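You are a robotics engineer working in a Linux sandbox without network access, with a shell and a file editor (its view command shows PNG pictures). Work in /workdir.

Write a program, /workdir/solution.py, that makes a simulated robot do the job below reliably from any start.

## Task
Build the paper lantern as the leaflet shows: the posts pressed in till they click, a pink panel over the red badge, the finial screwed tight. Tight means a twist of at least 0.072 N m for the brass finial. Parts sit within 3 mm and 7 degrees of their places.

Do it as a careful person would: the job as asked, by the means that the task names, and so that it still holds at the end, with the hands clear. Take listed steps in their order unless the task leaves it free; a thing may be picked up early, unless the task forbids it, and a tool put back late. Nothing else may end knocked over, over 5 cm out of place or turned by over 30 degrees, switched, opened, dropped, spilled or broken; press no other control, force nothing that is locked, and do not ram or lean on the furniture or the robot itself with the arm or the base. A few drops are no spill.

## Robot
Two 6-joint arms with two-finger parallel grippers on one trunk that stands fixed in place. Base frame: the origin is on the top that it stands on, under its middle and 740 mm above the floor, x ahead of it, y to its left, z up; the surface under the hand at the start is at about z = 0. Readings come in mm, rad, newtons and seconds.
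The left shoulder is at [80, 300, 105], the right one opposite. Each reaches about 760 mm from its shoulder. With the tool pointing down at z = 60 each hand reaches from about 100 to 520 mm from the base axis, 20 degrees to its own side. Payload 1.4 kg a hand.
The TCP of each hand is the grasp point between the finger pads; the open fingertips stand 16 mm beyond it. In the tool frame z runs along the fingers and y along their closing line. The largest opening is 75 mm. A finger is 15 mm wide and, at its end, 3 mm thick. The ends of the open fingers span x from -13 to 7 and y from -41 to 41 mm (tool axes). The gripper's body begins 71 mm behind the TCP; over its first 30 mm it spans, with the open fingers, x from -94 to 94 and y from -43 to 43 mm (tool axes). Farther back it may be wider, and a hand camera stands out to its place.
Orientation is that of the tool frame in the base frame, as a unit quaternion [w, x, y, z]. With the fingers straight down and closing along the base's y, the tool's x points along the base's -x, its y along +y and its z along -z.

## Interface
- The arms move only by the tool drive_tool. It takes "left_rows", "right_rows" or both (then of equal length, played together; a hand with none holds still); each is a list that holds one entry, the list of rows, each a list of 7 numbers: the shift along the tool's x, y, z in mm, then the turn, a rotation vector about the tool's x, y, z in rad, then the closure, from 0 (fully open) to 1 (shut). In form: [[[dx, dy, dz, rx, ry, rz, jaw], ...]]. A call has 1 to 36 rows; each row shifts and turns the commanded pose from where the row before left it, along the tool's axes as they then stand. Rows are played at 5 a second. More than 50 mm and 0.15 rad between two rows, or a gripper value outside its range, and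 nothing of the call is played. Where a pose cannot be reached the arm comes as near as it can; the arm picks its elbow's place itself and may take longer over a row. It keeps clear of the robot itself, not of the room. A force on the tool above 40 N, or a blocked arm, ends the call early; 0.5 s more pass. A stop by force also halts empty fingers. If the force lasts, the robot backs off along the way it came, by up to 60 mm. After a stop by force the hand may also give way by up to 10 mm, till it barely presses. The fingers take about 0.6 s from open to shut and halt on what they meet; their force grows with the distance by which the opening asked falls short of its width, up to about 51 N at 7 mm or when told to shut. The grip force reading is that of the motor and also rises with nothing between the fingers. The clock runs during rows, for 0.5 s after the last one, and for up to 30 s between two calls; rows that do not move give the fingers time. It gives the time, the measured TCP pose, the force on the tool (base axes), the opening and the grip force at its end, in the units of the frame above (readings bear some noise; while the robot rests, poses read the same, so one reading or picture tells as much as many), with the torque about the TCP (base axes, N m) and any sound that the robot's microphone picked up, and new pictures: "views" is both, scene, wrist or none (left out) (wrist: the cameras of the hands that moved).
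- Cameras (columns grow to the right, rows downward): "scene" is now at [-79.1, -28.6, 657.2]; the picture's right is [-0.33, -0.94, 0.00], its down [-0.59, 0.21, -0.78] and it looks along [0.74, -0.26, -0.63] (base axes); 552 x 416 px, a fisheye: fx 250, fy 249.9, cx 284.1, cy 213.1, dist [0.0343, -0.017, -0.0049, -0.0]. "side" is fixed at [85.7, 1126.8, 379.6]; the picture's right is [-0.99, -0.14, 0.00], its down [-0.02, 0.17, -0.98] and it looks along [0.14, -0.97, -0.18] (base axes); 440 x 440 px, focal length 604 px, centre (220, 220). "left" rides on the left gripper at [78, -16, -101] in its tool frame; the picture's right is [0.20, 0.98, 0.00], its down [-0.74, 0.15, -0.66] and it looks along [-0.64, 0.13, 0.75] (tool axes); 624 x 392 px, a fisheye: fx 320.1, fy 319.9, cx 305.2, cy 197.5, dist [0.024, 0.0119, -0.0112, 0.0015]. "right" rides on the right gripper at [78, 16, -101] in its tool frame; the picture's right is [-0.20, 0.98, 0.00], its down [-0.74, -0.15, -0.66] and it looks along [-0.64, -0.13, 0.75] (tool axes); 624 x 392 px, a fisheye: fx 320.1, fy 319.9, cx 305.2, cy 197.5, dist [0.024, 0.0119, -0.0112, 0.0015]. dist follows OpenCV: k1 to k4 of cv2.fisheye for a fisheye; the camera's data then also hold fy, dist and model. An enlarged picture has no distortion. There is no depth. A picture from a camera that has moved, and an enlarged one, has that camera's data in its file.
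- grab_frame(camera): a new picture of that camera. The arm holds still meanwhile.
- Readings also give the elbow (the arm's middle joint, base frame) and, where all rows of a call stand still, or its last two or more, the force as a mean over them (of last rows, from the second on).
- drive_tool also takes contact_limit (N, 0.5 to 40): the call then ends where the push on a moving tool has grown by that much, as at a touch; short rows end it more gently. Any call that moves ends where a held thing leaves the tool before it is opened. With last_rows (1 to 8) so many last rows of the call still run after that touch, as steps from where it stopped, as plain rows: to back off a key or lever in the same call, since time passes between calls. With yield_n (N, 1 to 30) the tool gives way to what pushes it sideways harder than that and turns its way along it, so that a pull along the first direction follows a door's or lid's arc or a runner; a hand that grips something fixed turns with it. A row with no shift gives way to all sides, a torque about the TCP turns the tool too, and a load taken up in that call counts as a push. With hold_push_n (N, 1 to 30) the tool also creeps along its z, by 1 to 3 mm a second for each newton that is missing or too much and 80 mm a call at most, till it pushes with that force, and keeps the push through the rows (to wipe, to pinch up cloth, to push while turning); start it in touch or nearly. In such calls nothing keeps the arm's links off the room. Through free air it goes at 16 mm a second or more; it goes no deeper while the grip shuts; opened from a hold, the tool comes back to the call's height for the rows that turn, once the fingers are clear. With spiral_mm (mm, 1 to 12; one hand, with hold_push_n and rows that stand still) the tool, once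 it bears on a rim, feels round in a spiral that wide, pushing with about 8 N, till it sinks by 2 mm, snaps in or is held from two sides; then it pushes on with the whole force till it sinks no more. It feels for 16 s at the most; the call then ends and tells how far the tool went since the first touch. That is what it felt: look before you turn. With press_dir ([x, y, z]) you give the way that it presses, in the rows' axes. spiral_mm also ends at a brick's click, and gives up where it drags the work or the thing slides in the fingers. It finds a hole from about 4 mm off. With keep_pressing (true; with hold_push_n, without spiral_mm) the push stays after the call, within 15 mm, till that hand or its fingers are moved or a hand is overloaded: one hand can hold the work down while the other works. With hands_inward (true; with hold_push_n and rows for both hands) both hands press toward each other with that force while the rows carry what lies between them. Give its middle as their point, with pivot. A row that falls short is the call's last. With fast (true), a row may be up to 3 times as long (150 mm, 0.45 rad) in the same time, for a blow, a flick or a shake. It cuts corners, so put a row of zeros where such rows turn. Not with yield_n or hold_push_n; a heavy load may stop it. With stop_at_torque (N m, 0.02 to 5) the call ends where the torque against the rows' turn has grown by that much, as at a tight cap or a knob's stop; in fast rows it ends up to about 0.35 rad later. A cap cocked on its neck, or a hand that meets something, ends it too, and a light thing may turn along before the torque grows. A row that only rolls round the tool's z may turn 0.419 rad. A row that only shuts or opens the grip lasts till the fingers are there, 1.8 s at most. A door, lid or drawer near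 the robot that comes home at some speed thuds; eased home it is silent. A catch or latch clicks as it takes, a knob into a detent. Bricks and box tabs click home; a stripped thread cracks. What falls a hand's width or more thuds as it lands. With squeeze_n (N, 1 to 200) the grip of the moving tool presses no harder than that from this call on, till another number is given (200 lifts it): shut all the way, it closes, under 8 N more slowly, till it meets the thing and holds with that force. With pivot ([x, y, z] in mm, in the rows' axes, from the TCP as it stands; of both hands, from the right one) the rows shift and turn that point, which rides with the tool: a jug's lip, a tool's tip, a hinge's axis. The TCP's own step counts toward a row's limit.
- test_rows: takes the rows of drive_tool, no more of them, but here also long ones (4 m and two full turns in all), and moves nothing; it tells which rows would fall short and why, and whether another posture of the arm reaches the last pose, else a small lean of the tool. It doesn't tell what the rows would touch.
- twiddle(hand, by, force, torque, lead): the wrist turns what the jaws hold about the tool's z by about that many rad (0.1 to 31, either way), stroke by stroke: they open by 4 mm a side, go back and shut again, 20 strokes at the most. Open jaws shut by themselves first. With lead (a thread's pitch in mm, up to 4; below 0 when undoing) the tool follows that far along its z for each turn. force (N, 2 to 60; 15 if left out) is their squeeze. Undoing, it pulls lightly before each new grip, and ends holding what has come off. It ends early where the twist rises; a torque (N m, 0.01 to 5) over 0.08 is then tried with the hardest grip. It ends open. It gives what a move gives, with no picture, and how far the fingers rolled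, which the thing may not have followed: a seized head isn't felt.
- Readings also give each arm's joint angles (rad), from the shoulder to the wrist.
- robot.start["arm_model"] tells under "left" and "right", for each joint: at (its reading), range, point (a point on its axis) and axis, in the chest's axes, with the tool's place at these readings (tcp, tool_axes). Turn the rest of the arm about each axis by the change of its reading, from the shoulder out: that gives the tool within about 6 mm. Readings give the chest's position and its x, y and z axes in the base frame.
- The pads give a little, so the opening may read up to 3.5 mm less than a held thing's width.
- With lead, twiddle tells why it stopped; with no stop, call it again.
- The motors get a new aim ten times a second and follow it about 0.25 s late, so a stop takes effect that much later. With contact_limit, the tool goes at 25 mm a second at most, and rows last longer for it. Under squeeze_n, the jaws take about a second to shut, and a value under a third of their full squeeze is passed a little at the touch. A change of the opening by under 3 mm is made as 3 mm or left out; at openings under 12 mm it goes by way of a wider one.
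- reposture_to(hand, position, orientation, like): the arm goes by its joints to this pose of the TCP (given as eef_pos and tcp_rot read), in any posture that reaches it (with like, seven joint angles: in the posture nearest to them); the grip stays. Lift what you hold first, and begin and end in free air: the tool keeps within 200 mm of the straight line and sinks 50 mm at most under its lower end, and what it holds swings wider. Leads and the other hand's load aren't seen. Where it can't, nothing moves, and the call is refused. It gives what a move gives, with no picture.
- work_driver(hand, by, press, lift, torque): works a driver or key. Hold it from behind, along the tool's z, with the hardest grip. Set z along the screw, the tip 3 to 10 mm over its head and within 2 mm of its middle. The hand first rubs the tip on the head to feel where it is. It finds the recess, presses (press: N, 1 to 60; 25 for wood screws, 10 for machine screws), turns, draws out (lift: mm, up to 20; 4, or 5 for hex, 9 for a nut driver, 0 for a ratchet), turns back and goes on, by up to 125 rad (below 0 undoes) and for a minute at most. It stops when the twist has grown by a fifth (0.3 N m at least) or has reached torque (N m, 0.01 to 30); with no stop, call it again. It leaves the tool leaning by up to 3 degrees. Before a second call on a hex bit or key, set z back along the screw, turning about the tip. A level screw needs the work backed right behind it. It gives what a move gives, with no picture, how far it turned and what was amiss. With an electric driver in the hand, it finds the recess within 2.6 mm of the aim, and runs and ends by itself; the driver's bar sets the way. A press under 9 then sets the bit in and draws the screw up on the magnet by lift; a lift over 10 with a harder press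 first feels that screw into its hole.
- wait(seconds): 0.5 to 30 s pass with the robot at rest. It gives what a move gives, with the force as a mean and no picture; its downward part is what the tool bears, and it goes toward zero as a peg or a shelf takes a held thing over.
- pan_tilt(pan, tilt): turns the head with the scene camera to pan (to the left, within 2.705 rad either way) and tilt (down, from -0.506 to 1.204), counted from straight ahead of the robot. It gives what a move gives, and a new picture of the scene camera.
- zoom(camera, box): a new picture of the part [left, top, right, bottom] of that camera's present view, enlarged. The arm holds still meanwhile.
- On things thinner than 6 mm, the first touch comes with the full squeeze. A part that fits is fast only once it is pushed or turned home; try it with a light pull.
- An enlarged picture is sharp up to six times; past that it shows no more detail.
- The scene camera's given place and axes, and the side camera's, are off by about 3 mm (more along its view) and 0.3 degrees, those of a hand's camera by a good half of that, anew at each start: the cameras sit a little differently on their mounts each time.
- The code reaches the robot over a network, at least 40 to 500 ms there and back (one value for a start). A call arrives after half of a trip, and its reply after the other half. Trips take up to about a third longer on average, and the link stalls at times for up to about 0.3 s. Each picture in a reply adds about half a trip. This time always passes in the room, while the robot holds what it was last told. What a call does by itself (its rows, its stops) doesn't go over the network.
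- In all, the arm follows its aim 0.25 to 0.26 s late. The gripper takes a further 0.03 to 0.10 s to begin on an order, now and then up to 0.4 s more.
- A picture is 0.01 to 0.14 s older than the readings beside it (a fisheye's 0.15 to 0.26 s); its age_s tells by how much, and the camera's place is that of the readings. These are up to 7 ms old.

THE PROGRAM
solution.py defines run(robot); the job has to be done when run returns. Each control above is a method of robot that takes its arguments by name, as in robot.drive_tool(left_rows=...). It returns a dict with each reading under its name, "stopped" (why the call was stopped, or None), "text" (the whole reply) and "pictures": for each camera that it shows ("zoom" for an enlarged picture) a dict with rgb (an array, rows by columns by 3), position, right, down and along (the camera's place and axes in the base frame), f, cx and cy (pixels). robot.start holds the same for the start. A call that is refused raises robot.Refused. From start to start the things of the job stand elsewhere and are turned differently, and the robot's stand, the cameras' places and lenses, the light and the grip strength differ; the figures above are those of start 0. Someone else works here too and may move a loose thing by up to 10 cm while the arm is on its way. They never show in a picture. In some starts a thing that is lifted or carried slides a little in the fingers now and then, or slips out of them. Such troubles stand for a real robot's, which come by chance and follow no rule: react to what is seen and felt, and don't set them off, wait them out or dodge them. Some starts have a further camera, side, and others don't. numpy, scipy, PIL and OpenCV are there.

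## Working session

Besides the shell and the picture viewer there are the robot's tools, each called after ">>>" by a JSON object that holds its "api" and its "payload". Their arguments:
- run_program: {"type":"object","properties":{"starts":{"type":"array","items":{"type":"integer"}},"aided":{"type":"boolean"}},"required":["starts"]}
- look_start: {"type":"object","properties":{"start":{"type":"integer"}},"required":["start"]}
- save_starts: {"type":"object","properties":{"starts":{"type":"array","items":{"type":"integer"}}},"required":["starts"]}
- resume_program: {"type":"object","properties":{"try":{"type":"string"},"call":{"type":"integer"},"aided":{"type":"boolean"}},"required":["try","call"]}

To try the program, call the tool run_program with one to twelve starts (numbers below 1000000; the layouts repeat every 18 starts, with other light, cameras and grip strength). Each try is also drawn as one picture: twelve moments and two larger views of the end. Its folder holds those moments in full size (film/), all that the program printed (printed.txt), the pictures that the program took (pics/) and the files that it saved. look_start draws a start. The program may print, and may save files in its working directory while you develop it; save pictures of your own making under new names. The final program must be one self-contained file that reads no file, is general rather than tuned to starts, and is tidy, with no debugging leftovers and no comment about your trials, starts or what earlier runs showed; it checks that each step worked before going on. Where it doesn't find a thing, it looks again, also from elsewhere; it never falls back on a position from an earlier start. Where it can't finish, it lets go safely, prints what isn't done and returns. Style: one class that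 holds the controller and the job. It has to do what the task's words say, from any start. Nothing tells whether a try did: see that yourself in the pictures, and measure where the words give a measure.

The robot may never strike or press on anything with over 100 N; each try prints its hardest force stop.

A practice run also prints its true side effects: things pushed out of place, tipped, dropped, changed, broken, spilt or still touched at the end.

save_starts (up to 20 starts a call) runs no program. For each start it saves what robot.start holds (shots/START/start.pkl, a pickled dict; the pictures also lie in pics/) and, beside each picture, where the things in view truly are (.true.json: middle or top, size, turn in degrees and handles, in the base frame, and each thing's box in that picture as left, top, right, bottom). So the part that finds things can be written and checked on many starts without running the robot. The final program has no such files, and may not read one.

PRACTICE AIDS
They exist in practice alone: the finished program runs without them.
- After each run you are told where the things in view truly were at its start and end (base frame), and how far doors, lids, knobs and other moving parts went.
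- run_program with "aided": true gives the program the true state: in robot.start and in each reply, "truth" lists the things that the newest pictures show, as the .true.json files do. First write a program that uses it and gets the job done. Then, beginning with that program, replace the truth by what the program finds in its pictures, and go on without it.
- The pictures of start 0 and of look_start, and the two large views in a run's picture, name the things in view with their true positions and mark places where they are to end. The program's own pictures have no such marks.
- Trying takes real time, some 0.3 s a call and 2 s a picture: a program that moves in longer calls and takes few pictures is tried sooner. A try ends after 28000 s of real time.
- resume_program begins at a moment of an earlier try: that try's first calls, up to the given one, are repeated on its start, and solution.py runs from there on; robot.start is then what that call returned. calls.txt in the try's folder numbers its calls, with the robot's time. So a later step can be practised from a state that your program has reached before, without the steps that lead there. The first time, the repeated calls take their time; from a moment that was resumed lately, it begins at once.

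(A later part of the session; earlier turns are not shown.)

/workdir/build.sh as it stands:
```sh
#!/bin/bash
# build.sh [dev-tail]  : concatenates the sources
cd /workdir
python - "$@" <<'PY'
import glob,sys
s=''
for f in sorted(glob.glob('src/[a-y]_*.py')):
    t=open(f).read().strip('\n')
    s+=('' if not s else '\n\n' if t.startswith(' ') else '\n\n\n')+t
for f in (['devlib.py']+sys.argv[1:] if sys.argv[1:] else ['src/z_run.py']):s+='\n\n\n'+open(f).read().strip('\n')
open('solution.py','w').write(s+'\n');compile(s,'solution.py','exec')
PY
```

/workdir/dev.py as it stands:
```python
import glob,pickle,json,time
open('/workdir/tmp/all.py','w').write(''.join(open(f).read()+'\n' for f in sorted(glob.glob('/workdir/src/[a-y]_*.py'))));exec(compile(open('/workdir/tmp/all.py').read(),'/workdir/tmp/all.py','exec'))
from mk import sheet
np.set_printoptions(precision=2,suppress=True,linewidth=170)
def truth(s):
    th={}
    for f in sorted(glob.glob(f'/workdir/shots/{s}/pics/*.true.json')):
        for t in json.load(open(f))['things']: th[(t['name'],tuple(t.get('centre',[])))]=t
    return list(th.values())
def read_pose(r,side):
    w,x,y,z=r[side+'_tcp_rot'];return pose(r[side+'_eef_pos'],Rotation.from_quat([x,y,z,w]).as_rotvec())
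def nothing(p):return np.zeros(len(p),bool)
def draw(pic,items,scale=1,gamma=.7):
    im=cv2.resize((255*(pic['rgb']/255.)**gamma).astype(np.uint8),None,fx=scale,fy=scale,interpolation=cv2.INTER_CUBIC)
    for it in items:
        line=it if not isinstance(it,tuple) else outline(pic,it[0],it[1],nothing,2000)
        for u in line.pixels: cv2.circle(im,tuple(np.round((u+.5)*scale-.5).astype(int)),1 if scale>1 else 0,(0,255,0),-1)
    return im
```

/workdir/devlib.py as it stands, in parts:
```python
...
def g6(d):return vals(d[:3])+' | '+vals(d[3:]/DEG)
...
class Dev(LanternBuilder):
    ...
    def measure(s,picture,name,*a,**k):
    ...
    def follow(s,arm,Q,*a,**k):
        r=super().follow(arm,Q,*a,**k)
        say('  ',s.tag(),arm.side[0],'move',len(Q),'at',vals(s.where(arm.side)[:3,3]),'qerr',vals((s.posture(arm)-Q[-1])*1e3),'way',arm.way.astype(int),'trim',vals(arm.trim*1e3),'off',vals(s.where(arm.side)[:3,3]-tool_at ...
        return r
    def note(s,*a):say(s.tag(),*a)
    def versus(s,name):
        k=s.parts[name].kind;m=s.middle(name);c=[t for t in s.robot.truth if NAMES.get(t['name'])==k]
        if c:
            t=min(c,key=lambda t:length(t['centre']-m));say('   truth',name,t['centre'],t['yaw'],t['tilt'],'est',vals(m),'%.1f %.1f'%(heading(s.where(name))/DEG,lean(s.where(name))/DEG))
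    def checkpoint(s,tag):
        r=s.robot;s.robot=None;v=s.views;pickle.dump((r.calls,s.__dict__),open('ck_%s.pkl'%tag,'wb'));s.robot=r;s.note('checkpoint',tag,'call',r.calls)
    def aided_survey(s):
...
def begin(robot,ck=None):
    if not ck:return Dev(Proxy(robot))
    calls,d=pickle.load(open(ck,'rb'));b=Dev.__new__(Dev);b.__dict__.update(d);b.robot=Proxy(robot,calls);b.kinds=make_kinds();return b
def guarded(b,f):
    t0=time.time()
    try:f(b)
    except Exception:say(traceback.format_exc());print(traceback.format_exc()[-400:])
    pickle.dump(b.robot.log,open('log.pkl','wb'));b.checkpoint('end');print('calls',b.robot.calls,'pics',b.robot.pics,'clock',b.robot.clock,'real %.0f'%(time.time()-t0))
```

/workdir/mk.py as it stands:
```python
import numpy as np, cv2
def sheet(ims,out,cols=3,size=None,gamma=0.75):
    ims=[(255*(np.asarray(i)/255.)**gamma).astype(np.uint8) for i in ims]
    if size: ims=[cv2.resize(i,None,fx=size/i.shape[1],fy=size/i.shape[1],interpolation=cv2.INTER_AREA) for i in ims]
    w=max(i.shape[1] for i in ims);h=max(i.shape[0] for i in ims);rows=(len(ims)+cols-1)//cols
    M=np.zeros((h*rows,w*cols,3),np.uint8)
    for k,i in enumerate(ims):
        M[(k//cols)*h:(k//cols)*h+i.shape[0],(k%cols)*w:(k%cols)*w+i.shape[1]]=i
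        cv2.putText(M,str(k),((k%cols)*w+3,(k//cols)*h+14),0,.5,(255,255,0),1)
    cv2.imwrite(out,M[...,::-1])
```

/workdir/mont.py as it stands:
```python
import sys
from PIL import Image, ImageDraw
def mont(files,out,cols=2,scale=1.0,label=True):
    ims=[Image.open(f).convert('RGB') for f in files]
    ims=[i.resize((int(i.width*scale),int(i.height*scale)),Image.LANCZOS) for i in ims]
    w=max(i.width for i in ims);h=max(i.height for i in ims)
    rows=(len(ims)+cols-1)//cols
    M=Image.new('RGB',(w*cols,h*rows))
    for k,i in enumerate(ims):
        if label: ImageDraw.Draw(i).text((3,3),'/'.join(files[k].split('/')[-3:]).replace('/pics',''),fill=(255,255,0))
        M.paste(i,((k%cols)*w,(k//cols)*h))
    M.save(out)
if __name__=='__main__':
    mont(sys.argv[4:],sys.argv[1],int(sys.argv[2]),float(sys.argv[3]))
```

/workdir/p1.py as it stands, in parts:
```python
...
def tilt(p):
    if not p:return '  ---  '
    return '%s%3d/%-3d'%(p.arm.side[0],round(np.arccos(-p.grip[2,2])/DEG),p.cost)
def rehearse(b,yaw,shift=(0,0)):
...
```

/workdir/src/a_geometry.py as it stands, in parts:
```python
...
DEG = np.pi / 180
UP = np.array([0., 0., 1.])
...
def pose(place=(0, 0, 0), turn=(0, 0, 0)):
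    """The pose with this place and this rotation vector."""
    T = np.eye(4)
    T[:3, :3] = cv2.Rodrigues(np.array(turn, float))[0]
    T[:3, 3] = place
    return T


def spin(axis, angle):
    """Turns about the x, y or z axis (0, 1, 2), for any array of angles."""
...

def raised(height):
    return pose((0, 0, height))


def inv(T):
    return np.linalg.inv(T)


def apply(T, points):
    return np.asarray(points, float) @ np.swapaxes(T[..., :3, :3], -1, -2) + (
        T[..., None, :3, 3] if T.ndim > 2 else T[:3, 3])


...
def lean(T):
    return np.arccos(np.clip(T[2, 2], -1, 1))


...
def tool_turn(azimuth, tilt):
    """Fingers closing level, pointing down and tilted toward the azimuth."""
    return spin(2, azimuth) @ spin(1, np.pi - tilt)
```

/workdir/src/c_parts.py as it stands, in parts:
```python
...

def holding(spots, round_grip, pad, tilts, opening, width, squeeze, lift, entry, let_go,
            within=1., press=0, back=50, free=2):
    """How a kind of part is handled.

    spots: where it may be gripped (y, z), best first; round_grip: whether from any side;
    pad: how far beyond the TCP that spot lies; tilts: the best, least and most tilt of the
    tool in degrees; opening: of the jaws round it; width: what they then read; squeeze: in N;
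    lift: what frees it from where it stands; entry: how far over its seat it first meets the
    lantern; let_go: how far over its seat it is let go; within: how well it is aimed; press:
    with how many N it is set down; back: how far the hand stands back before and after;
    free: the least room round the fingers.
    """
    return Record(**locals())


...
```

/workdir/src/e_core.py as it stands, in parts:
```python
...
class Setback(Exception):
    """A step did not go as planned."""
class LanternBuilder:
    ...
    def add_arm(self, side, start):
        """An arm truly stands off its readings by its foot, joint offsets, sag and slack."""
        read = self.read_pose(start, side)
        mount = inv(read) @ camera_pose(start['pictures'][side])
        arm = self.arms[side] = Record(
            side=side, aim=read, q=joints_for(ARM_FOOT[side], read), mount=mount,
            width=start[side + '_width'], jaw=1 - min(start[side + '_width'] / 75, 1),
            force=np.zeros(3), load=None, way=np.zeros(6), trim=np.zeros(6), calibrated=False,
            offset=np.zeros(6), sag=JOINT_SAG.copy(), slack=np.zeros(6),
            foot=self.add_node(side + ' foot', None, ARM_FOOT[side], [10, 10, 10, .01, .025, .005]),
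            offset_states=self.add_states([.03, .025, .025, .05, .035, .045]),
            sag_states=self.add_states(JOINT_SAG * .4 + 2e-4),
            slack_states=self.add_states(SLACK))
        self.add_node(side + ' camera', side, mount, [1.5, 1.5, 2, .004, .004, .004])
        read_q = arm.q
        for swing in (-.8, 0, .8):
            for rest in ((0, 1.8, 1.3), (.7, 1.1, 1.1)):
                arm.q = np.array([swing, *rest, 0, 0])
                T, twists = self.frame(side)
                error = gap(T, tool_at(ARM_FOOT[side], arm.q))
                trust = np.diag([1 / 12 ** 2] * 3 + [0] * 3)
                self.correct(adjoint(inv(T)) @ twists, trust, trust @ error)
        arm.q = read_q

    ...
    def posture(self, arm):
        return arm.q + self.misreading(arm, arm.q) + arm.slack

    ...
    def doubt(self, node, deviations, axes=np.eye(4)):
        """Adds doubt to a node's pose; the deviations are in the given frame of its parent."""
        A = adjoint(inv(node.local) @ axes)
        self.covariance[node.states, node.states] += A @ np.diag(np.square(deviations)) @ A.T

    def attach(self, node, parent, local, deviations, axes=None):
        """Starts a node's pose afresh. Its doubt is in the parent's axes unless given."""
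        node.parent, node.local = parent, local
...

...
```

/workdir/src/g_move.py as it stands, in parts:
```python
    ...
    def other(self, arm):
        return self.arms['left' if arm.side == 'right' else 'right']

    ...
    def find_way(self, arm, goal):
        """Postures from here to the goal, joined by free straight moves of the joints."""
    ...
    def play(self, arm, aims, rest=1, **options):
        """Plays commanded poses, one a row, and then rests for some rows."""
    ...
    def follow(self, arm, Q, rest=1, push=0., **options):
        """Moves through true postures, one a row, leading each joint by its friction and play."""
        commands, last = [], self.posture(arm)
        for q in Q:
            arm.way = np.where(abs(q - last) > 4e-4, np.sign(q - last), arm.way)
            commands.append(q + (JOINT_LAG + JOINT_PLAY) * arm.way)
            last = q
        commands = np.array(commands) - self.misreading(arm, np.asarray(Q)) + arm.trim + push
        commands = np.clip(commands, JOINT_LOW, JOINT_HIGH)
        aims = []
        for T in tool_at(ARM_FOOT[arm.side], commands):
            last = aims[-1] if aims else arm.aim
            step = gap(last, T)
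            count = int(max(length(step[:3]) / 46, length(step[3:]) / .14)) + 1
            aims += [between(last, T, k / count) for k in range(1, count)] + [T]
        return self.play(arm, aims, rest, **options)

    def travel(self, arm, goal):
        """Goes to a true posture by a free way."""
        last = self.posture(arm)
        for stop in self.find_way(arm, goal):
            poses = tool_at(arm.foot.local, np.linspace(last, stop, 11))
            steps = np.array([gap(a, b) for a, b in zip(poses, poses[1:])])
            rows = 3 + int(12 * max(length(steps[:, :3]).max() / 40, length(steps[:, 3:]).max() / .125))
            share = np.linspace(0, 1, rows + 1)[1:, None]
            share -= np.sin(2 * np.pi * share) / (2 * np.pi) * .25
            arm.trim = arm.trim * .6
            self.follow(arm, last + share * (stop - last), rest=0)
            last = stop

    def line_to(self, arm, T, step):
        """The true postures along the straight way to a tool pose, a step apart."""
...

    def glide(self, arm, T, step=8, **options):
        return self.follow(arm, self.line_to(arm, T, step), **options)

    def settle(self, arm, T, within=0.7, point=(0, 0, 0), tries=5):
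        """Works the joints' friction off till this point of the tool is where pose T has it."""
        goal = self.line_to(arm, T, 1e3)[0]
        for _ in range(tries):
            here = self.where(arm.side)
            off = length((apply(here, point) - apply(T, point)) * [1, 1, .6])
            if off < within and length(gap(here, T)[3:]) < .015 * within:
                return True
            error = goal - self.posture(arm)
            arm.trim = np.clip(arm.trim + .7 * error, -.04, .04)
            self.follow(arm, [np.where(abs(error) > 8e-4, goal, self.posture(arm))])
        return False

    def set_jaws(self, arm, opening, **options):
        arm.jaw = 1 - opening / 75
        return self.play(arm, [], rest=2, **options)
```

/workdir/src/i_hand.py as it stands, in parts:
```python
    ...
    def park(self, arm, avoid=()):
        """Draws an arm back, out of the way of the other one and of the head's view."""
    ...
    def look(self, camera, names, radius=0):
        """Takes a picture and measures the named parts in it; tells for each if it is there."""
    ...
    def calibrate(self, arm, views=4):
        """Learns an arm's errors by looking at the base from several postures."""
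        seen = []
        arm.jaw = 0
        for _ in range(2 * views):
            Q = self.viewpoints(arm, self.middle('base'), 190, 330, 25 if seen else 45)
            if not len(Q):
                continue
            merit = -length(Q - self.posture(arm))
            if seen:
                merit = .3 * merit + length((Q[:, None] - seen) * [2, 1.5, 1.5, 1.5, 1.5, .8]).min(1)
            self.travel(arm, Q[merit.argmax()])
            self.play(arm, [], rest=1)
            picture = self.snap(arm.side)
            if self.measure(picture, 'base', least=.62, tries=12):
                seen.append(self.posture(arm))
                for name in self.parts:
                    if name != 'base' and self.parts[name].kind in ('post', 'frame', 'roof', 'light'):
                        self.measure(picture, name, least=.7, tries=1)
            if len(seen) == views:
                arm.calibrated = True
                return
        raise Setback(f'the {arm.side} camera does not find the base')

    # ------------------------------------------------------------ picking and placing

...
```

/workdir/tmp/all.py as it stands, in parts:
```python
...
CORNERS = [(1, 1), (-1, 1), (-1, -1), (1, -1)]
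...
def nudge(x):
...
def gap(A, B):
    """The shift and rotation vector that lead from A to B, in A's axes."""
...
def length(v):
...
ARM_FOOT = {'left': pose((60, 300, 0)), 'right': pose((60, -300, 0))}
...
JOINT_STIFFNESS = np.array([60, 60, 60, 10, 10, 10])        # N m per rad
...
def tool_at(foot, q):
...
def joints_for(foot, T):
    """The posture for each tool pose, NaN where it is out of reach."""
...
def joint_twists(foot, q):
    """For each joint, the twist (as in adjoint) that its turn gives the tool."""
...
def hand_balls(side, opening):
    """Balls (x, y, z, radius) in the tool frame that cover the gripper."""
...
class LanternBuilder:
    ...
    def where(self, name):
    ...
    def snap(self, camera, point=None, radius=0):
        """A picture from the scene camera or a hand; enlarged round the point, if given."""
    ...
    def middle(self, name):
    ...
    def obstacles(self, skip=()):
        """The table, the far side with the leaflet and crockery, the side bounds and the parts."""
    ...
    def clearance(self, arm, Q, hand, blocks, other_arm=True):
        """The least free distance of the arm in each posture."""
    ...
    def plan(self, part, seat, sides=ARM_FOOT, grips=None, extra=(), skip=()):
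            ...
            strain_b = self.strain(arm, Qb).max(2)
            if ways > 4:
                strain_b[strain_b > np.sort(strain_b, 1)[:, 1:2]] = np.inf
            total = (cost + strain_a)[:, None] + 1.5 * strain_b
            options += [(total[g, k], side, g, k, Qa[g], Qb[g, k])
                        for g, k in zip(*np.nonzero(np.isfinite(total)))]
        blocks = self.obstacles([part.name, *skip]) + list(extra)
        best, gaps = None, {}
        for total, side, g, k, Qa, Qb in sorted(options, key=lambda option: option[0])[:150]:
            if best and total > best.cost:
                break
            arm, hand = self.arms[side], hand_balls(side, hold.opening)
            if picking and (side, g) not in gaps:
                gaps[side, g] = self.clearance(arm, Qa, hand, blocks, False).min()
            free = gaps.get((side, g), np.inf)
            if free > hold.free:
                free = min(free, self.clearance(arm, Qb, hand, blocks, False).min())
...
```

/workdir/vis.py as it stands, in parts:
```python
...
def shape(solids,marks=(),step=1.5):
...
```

```bash
cd /workdir; export OMP_NUM_THREADS=1 OPENBLAS_NUM_THREADS=1; python - <<'EOF'
s=open('/workdir/src/c_parts.py').read()
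i=s.index('def holding')
s=s[:i]+'''def holding(spots, sides, tilts, opening, width, squeeze, lift, entry, within, press=0,
            leeway=((0, 0),), back=50, free=2):
    """How a kind of part is handled.

    spots: ways to grip it, best first: a height on its axis, the x and z in the tool frame
    where that point then lies, and how far over its seat it is let go; sides: from how many
    sides; tilts: the best, least and most tilt of the tool in degrees; opening: of the jaws
    round it; width: what they then read; squeeze: in N; lift: what frees it from where it
    stands; entry: how far over its seat it first meets the lantern; within: how well it is
    aimed; press: with how many N it is set down; leeway: heights over its seat and the
    degrees it may lean there; back: how far the hand stands back before and after; free: the
    least room round the fingers.
    """
    return Record(**locals())


HOLDS = {
    'light': holding([(20, 0, 9, 1.5)], 24, (8, -8, 44), 58, 37, 20, 30, 12, 1.2, free=0),
    'post': holding([(z, 0, 0, 0) for z in (88, 98, 108)], 4, (8, -8, 56), 40, 17, 200, 28, 10, .9),
    'panel': holding([(110, -9, -12, 3), (110, -16, -25, 5), (110, -22, -37, 10), (110, -28, -48, 19)],
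                     2, (20, -4, 64), 24, 2, 20, 32, 112, 1.3,
                     leeway=((20, 0), (60, 1.5), (80, 3), (97, 6), (118, 13))),
    'frame': holding([(38, 0, 3, 0)], 24, (12, -8, 48), 30, 5, 200, 25, 7, 1.2, press=3),
    'roof': holding([(46, 0, 11, 0)], 4, (16, 0, 56), 48, 27, 200, 25, 60, 1.2, press=3,
                    leeway=((14, 0), (66, 8)), back=35),
}
HOVER = 6
'''
open('/workdir/src/c_parts.py','w').write(s)
EOF
cat > src/h_plan.py <<'EOF'
    # ------------------------------------------------------------ choosing grips

    def grips(self, kind):
        """Ways to hold an upright part: the tool's pose in its frame, where to let go, a cost."""
        hold, corners = HOLDS[kind], np.concatenate(self.kinds[kind].shape.solids)
        best, least, most = hold.tilts
        grips = []
        for rank, (height, x, z, let_go) in enumerate(hold.spots):
            for tilt in range(least, most + 1, 4):
                G = raised(height) @ tool_turn(0, tilt * DEG) @ pose((-x, 0, -z))
                if apply(inv(G), corners)[:, 2].min() > -63:
                    cost = (best - tilt) * .3 if tilt < best else tilt - best
                    grips += [(turn @ G, let_go, cost + 7 * rank) for turn in turns(hold.sides)]
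        return grips

    def eased(self, arm, T, foot, most):
        """Postures for tool poses, leant outward round a part's foot as little as the wrist needs.

        Also returns by how much they lean.
        """
        outward = spin(2, np.arctan2(*(foot - arm.foot.local[:3, 3])[1::-1]))
        outward[:3, 3] = foot
        leans = np.linspace(0, most, 1 + int(np.ceil(most / (.75 * DEG))))
        Q = joints_for(arm.foot.local, outward @ spin(1, -leans) @ inv(outward) @ T[..., None, :, :])
        best = (np.minimum(self.room(arm, Q), .045) - .02 * leans).argmax(-1)
        return np.take_along_axis(Q, best[..., None, None], -2)[..., 0, :], leans[best]

    def strain(self, arm, Q):
        """A cost for postures near a joint limit or far out, where the arm is softest."""
        room = self.room(arm, Q)
        Q = np.nan_to_num(Q)
        strain = (150 * np.maximum(.12 - room, 0) + 25 * np.maximum(1.3 - Q[..., 2], 0) ** 2
                  + 10 * np.maximum(Q[..., 1], 0) ** 2 + 5 * Q[..., 4] ** 2 + Q[..., 5] ** 2)
        return np.where(room > .03, strain, np.inf)

    def plan(self, part, seat, sides=ARM_FOOT):
        """The best arm, grip and turn of the seat for putting a part on this seat (a world pose)."""
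        hold, seat_turns = HOLDS[part.kind], turns(self.kinds[part.kind].ways)
        G, let_go, cost = (np.array(v) for v in zip(*self.grips(part.kind)))
        T, back = self.where(part.name), raised(-hold.back)
        picks = np.stack([T @ G @ back, T @ G, raised(hold.lift) @ T @ G], 1)
        seats = seat @ seat_turns @ G[:, None]
        loose = seats.copy()
        loose[..., 2, 3] += let_go[:, None]
        heights = [hold.entry + HOVER] + [height for height, _ in hold.leeway[1:-1]]
        options = []
        for side in sides:
            arm = self.arms[side]
            Qa = joints_for(arm.foot.local, picks)
            down, leans = zip(*(self.eased(arm, raised(h) @ seats, seat[:3, 3] + h * UP,
                                           np.interp(h, *zip(*hold.leeway)) * DEG) for h in heights))
            Qb = np.stack([*down, joints_for(arm.foot.local, loose),
                           joints_for(arm.foot.local, loose @ back)], 2)
            strain = self.strain(arm, Qb).max(2) + leans[0] / DEG
            strain[strain > np.sort(strain, 1)[:, 1:2]] = np.inf
            total = (cost + self.strain(arm, Qa).max(1))[:, None] + 1.5 * strain
            options += [(total[g, k], side, g, k, Qa[g], Qb[g, k], leans[0][g, k])
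                        for g, k in zip(*np.nonzero(np.isfinite(total)))]
        blocks = self.obstacles([part.name])
        best = None
        for total, side, g, k, Qa, Qb, ln in sorted(options, key=lambda option: option[0])[:200]:
            if best and total > best.cost:
                break
            arm = self.arms[side]
            free = self.clearance(arm, np.r_[Qa, Qb], hand_balls(side, hold.opening), blocks, False).min()
            total += 3 * max(hold.free + 6 - free, 0)
            if free > hold.free and not (best and best.cost < total):
                best = Record(cost=total, arm=arm, grip=G[g], turn=seat_turns[k], let_go=let_go[g], ln=ln)
        return best
EOF
python - <<'EOF'
s=open('/workdir/src/a_geometry.py').read()
s=s.replace('''def raised(height):''','''def turns(count):
    """So many equal turns about z."""
    return spin(2, np.arange(count) * 2 * np.pi / count)


def raised(height):''')
open('/workdir/src/a_geometry.py','w').write(s)
s=open('/workdir/p1.py').read()
s=s.replace("return '%s%3d/%-3d'%(p.arm.side[0],round(np.arccos(-p.grip[2,2])/DEG),p.cost)","return '%s%3d/%-3d'%(p.arm.side[0],round(np.arccos(-p.grip[2,2])/DEG),p.cost)+(' z%-3d L%-2d'%(p.grip[2,3],p.ln/DEG) if p.let_go>2 else '')")
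open('/workdir/p1.py','w').write(s)
EOF
python p1.py
```

```text
 0 [ 268. -136.]  -97  r  8/18  r  8/1   r 12/8   r 16/15  r 28/32  r 32/16  z95  L0  r 36/23  z95  L0  r 36/30  z95  L0  l 48/49  z95  L0  r 20/9   r 44/35  1.3
 1 [ 309. -114.]  -90  r  8/13  r  8/5   r 16/13  l 16/16  l 32/33  r 36/22  z95  L0  r 44/33  z95  L0  r 44/36  z95  L0  l 48/53  z95  L0  r 20/9   r 32/21  1.3
 2 [267. -99.]  -89  r  8/14  r 12/10  l 16/17  l 12/9   l 24/26  l 32/24  z95  L0  r 40/35  z95  L0  r 48/47  z95  L0  l 20/54  z67  L6  r 20/9   r 40/28  1.3
 3 [307. 212.]  -92  r 36/53  l  8/1   l  8/0   l  8/0   l  8/2   l 20/48  z67  L9  l 20/43  z81  L10 l 24/6   z95  L0  l 24/7   z95  L0  l 20/13  l 28/18  1.1
 4 [ 277. -168.]  -82  r 12/25  r  8/1   r  8/3   r 16/12  r 20/23  l 48/38  z95  L0  l 52/47  z95  L0  r 32/21  z95  L0  r 44/38  z95  L0  r 20/10  r 32/17  1.1
 5 [317. 249.]  -88  r 44/61  l  8/0   l  8/0   l  8/0   l 12/7   l 20/53  z67  L12 l 20/47  z67  L8  l 24/7   z95  L0  l 28/15  z95  L0  l 24/18  l 28/13  0.9
 6 [ 272. -164.]  -75  r  8/12  r  8/1   r 12/6   r 16/15  r 24/32  l 48/37  z95  L0  l 48/42  z95  L0  r 36/25  z95  L0  r 48/43  z95  L0  r 20/8   r 48/41  1.4
 7 [278. -99.]  -76  r  8/12  r 12/6   l 16/14  l 12/10  l 28/28  l 36/23  z95  L0  l 40/31  z95  L0  r 48/40  z95  L0  l 28/64  z67  L8  r 20/9   r 32/17  1.3
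 8 [313. 245.]  -62  r 44/60  l  8/1   l  8/0   l  8/1   l 12/8   l 36/22  z95  L0  l 28/29  z67  L0  l 32/19  z95  L0  l 24/20  z80  L0  l 24/16  l 44/45  1.0
 9 [289. 228.] -109  l 28/51  l  8/0   l  8/0   l  8/0   l 12/6     ---   l  4/57  z71  L10 l 24/6   z95  L0  l 24/11  z95  L0  l 20/11  l 28/16  1.2
10 [316. -50.]  -96  r  8/16  r 16/18  l 16/18  l 12/8   l 20/20  l 28/28  z80  L0  r 48/42  z95  L0  r 52/57  z95  L0  l 28/34  z67  L0  r 20/15  r 36/23  1.3
11 [ 305. -133.] -115  r  8/13  r 12/7   r 12/13  l 20/19  l 32/36  r 28/16  z95  L0  r 32/24  z95  L0  r 48/42  z95  L0  l 44/39  z95  L0  r 20/9   r 32/17  1.3
12 [ 263. -133.] -101  r  8/14  r 12/8   r 16/14  l 16/14  l 28/31  r 32/21  z95  L0  r 36/30  z95  L0  r 44/41  z95  L0  l 40/48  z80  L0  r 20/9   r 36/26  1.3
13 [ 315. -158.]  -98  r  8/16  r  8/2   r 12/9   r 20/19  r 32/34  r 36/21  z95  L0  r 36/31  z80  L0  r 40/33  z95  L0  l 52/59  z95  L0  r 20/8   r 36/22  1.3
14 [ 318. -149.] -108  r  8/21  r  8/3   r 12/10  r 20/19  r 28/36  r 28/14  z95  L0  r 32/22  z95  L0  r 40/34  z95  L0  l 48/49  z95  L0  r 20/8   r 36/23  1.2
15 [303. -81.]  -65  r  8/13  r 12/11  l 16/12  l 12/10  l 28/28  l 32/26  z95  L0  l 40/29  z95  L0  r 52/41  z95  L0  r 60/67  z96  L0  r 20/22  r 28/13  1.4
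16 [ 279. -136.] -121  r  0/23  r 12/7   r 12/8   r 16/13  r 20/22  r 28/17  z95  L0  r 32/21  z95  L0  r 36/64  z80  L7  l 36/57  z67  L0  r 20/10  r 28/16  1.2
17 [269. -60.] -128  r  8/15  r 16/12  l 20/17  l  8/4   l 16/16  r 36/23  z95  L0  r 44/32  z95  L0  l 36/26  z95  L0  l 24/21  z80  L0  r 20/8   r 28/12  1.3
```

```bash
cd /workdir; python - <<'EOF'
s=open('/workdir/src/g_move.py').read()
a=s.index("    def settle");b=s.index("    def set_jaws")
s=s[:a]+'''    def settle(self, arm, goal, within, point=(0, 0, 0), tries=5):
        """Works the joints' friction off till this point of the tool is where the goal has it."""
        T = tool_at(arm.foot.local, goal)
        for _ in range(tries):
            here = self.where(arm.side)
            off = length((apply(here, point) - apply(T, point)) * [1, 1, .4])
            if off < within and length(gap(here, T)[3:]) < .012 * within:
                return
            arm.trim = np.clip(arm.trim + .5 * arm.missed, -.04, .04)
            self.follow(arm, [goal])

'''+s[b:]
s=s.replace('''        return self.play(arm, aims, rest, **options)

    def travel''','''        before = self.posture(arm) - arm.q
        reply = self.play(arm, aims, rest, **options)
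        arm.missed = Q[-1] - self.posture(arm)
        return reply

    def travel''').replace("        before = self.posture(arm) - arm.q\n","")
s=s.replace('''        last = self.posture(arm)
        for stop in self.find_way(arm, goal):''','''        last, stops = self.posture(arm), self.find_way(arm, goal)
        for stop in stops:''').replace("self.follow(arm, last + share * (stop - last), rest=0)","self.follow(arm, last + share * (stop - last), rest=int(stop is stops[-1]))")
s=s.replace('''    def glide(''','''    def reach(self, arm, T):
        return self.line_to(arm, T, 1e4)[0]

    def glide(''')
open('/workdir/src/g_move.py','w').write(s)
s=open('/workdir/src/e_core.py').read()
s=s.replace("trim=np.zeros(6), calibrated=False,","trim=np.zeros(6), missed=np.zeros(6),\n            calibrated=False,")
open('/workdir/src/e_core.py','w').write(s)
s=open('/workdir/src/h_plan.py').read()
s=s.replace(", leans[0][g, k])",")").replace("Qa, Qb, ln in","Qa, Qb in").replace(", ln=ln","")
open('/workdir/src/h_plan.py','w').write(s)
s=open('/workdir/p1.py').read()
s=s.replace("' z%-3d L%-2d'%(p.grip[2,3],p.ln/DEG)","' z%-3d'%(p.grip[2,3])")
open('/workdir/p1.py','w').write(s)
s=open('/workdir/src/i_hand.py').read()
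s=s.replace("            self.play(arm, [], rest=1)\n","")
s=s[:s.index("    # ------------------------------------------------------------ picking and placing")]
open('/workdir/src/i_hand.py','w').write(s)
EOF
cat > src/j_place.py <<'EOF'
    # ------------------------------------------------------------ picking and placing

    def pick(self, part, arm, grip):
        hold = HOLDS[part.kind]
        back = raised(-hold.back)
        arm.jaw = 1 - hold.opening / 75
        self.travel(arm, self.reach(arm, self.where(part.name) @ grip @ back))
        self.doubt(part, [1, 1, .3, .005, .005, .01], pose(part.local[:3, 3]))
        if not self.look(arm.side, [part.name])[0]:
            raise Setback(f'the {part.name} is not where it was')
        self.settle(arm, self.reach(arm, self.where(part.name) @ grip @ back), 4)
        self.glide(arm, self.where(part.name) @ grip)
        self.look(arm.side, [part.name])
        self.settle(arm, self.reach(arm, self.where(part.name) @ grip), 1.3)
        off = gap(grip, inv(self.where(part.name)) @ self.where(arm.side))
        self.set_jaws(arm, 0, squeeze_n=hold.squeeze)
        if abs(arm.width - hold.width) > 4:
            raise Setback(f'the {part.name} is not in the fingers')
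        arm.load = part
        self.attach(part, arm.side, inv(grip @ nudge(off * [1, 0, 1, 0, 1, 0])),
                    [1.2, .4, 1.2, .015, .04, .015], np.eye(4))
        self.glide(arm, raised(hold.lift) @ self.where(arm.side), step=5)

    def seat_of(self, part):
        return self.where('base') @ part.seat

    def height(self, part):
        return gap(self.seat_of(part), self.where(part.name))[2]

    def over_seat(self, arm, height):
        """The true posture that has the held part at this height over its seat."""
        seat = raised(height) @ self.seat_of(arm.load)
        q = self.eased(arm, seat @ inv(arm.load.local), seat[:3, 3], 16 * DEG)[0]
        if self.room(arm, q) < -.01:
            raise Setback(f'the {arm.side} arm cannot reach')
        return q

    def lower(self, arm, height, step=3, **options):
        """Moves the held part up or down over its seat."""
        here = self.height(arm.load)
        heights = np.linspace(here, height, 2 + int(abs(height - here) / step))[1:]
        self.follow(arm, [self.over_seat(arm, h) for h in heights], **options)

    def sight_load(self, arm):
        """Measures the held part and the lantern with the hand's and the head's camera."""
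        part = arm.load
        built = [p.name for p in self.parts.values() if p.parent == 'base' and p.kind in ('post', 'frame')]
        point = (self.middle(part.name) + self.seat_of(part)[:3, 3]) / 2
        found = False
        for picture in (self.snap(arm.side), self.snap('scene', point, 125)):
            for name in ['base'] + built:
                self.measure(picture, name, tries=2)
            found = self.measure(picture, part.name) or found
        return found

    def bear_down(self, arm, force, rest=2):
        """Bears down on the held part where it belongs."""
        q = self.over_seat(arm, 0)
        twists = joint_twists(arm.foot.local, q)
        foot = self.seat_of(arm.load)[:3, 3]
        torques = -force * 1e-3 * (twists[:3] + np.cross(twists[3:].T, foot).T)[2]
        self.follow(arm, [q], rest, push=torques / JOINT_STIFFNESS)

    def place(self, part, arm, let_go):
        hold = HOLDS[part.kind]
        self.travel(arm, self.over_seat(arm, hold.entry + HOVER + 3))
        self.heard = ''
        for _ in range(6):
            self.doubt(part, [1, .1, 1, .004, .03, .004])
            self.sight_load(arm)
            self.settle(arm, self.over_seat(arm, hold.entry + 4), hold.within, part.local[:3, 3])
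            self.lower(arm, max(hold.entry - 9, 0))
            if self.height(part) < hold.entry - 4:
                break
            self.lower(arm, hold.entry + HOVER)
        else:
            raise Setback(f'the {part.name} does not go in')
        for height in np.linspace(self.height(part), let_go, 2 + int(self.height(part) / 28))[1:]:
            self.lower(arm, height, step=5)
            if self.height(part) > height + 6:
                raise Setback(f'the {part.name} sticks')
        if part.kind == 'post':
            for force in (6, 11, 16, 22, 28, 34):
                if 'snap' not in self.heard:
                    self.bear_down(arm, force)
            self.bear_down(arm, 0)
        elif hold.press:
            self.bear_down(arm, hold.press)
            self.bear_down(arm, 0)
        self.set_jaws(arm, hold.opening)
        arm.load = None
        self.attach(part, 'base', part.seat, [.7, .7, 2, .01, .01, .015])
        self.glide(arm, self.where(arm.side) @ raised(-hold.back))
        self.look(arm.side, ['base', part.name])
EOF
cat > ex4.py <<'EOF'
SEATS=[('light',raised(14))]+[('post',pose((43*a,43*c,16))) for a,c in CORNERS]+[('pink',pose((0,-43,26))),('pink',pose((0,43,26))),('green',pose((43,0,26),(0,0,np.pi/2))),('green',pose((-43,0,26),(0,0,np.pi/2))),('frame',raised(138)),('roof',raised(141))]
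def sort_of(n):return {'panel 1':'pink','panel 2':'pink','panel 3':'green','panel 4':'green'}.get(n,n.split()[0])
def step(b):
    sort=b.todo[0][0];opts=[]
    for i,(s,S) in enumerate(b.todo):
        for part in b.parts.values():
            if s==sort==sort_of(part.name) and part.seat is None:
                p=b.plan(part,b.where('base')@S)
                if p:opts.append((p.cost,i,part,p))
        if sort=='post':break
    _,i,part,p=min(opts,key=lambda o:o[0]);arm=p.arm
    b.park(b.other(arm))
    if not arm.calibrated:b.calibrate(arm);return
    S=b.todo.pop(i)[1];b.note('=== plan',part.name,arm.side,p.cost,'tilt',np.arccos(-p.grip[2,2])/DEG,'z',p.grip[2,3])
    b.pick(part,arm,p.grip);part.seat=S@p.turn
    b.place(part,arm,p.let_go);b.note('placed',part.name,g6(gap(part.seat,part.local)));b.versus(part.name);b.versus('base');b.checkpoint(part.name.replace(' ',''))
def job(b):
    if not hasattr(b,'todo'):
        b.aided_survey();b.todo=list(SEATS)
        for a in b.arms.values():b.park(a)
        b.look('scene',['base'],100);b.look('scene',['post 2','post 1','post 3','post 4'],130)
    while b.todo:step(b)
def run(robot):guarded(begin(robot),job)
EOF
python - <<'EOF'
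s=open('/workdir/devlib.py').read()
s=s.replace("    def note(s,*a)","""    def lower(s,arm,*a,**k):
        super().lower(arm,*a,**k);s.note('   lower',a,'rel',g6(gap(s.seat_of(arm.load),s.where(arm.load.name))))
    def sight_load(s,arm):
        r=super().sight_load(arm);s.note('   sighted',r,'rel',g6(gap(s.seat_of(arm.load),s.where(arm.load.name))));s.versus(arm.load.name);return r
    def note(s,*a)""")
open('/workdir/devlib.py','w').write(s)
EOF
./build.sh ex4.py
```

```text
(no output)
```

>>> {"api": "run_program", "payload": {"starts": [0], "aided": true}}

```text
start 0: the program ran to its end; ended at 50 s after 17 calls; force stops 0; side effects: none; picture: runs/010_start0/film.png
truly, at the start (base frame, mm): lantern base middle [268.0, -136.0, 13.0], turned -97.0 degrees; lantern panel middle [210.0, 110.0, 63.0], turned -82.0 degrees; lantern panel middle [349.0, 130.0, 63.0], turned -82.0 degrees; lantern panel middle [280.0, 120.0, 63.0], turned -82.0 degrees; lantern panel middle [418.0, 141.0, 63.0], turned -82.0 degrees; battery tea light middle [474.0, -384.0, 32.0], turned -89.0 degrees; top frame middle [232.0, -405.0, 39.0], turned -56.0 degrees; lantern roof middle [407.0, -483.0, 34.0], turned -170.0 degrees; lantern post middle [225.0, -1.0, 77.0], turned -82.0 degrees; lantern post middle [294.0, 9.0, 77.0], turned -82.0 degrees; lantern post middle [363.0, 19.0, 77.0], turned -82.0 degrees; lantern post middle [433.0, 30.0, 77.0], turned -82.0 degrees; brass finial middle [403.0, -665.0, 12.0], turned -108.0 degrees; tea towel middle [326.0, 367.0, 21.0], its own corners [[207.0, 438.0, 7.0], [207.0, 282.0, 19.0], [443.0, 296.0, 7.0], [443.0, 437.0, 7.0]], 32% lying open; linen tray middle [325.0, 365.0, 20.0], turned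 -90.0 degrees; teapot lid middle [646.0, 297.0, 129.0], turned -70.0 degrees
truly, at the end (base frame, mm): lantern base middle [268.0, -136.0, 13.0], turned -97.0 degrees; lantern panel middle [210.0, 110.0, 63.0], turned -82.0 degrees; lantern panel middle [349.0, 130.0, 63.0], turned -82.0 degrees; lantern panel middle [280.0, 120.0, 63.0], turned -82.0 degrees; lantern panel middle [418.0, 141.0, 63.0], turned -82.0 degrees; battery tea light middle [428.0, -357.0, 32.0], turned -92.0 degrees; top frame middle [232.0, -405.0, 39.0], turned -56.0 degrees; lantern roof middle [407.0, -483.0, 34.0], turned -170.0 degrees; lantern post middle [225.0, -1.0, 77.0], turned -82.0 degrees; lantern post middle [294.0, 9.0, 77.0], turned -82.0 degrees; lantern post middle [363.0, 19.0, 77.0], turned -82.0 degrees; lantern post middle [433.0, 30.0, 77.0], turned -82.0 degrees; brass finial middle [403.0, -665.0, 12.0], turned -108.0 degrees; roof board middle [355.0, -450.0, 4.0], turned -90.0 degrees; leaflet middle [605.0, -170.0, 133.0], turned -90.0 degrees; tea towel middle [326.0, 367.0, 21.0], its own corners [[207.0, 438.0, 7.0], [207.0, 282.0, 19.0], [443.0, 296.0, 7.0], [443.0, 437.0, 7.0]], 32% lying open
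e 1244, in guarded
    try:f(b)
        ~^^^
  File "solution.py", line 1270, in job
    while b.todo:step(b)
                 ~~~~^^^
  File "solution.py", line 1263, in step
    b.pick(part,arm,p.grip);part.seat=S@p.turn
    ~~~~~~^^^^^^^^^^^^^^^^^
  File "solution.py", line 1089, in pick
    raise Setback(f'the {part.name} is not where it was')
<run_path>.Setback: the light is not where it was

calls 17 pics 8 clock 49.5 real 45
```

```bash
cd /workdir; export OMP_NUM_THREADS=1; cat > t8.py <<'EOF'
exec(open('dev.py').read())
ims=[]
for s in range(12):
    st=pickle.load(open(f'shots/{s}/start.pkl','rb'));im=st['pictures']['scene']['rgb'];ims.append(im[150:400,60:500])
sheet(ims,'tmp/a.png',3,gamma=1)
EOF
python t8.py; python mont.py tmp/b.png 3 1 runs/009_start0/fit_003.jpg runs/009_start0/fit_005.jpg runs/009_start0/fit_033.jpg runs/009_start0/fit_008.jpg runs/009_start0/fit_022.jpg runs/009_start0/fit_032.jpg; ls runs/010_start0/pics
```

```text
000_left.json
000_left.png
000_right.json
000_right.png
000_scene.json
000_scene.png
000_side.json
000_side.png
004_zoom.json
004_zoom.png
005_scene.json
005_scene.png
006_zoom.json
006_zoom.png
009_right.json
009_right.png
013_right.json
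013_right.png
015_right.json
015_right.png
018_right.json
018_right.png
022_right.json
022_right.png
```

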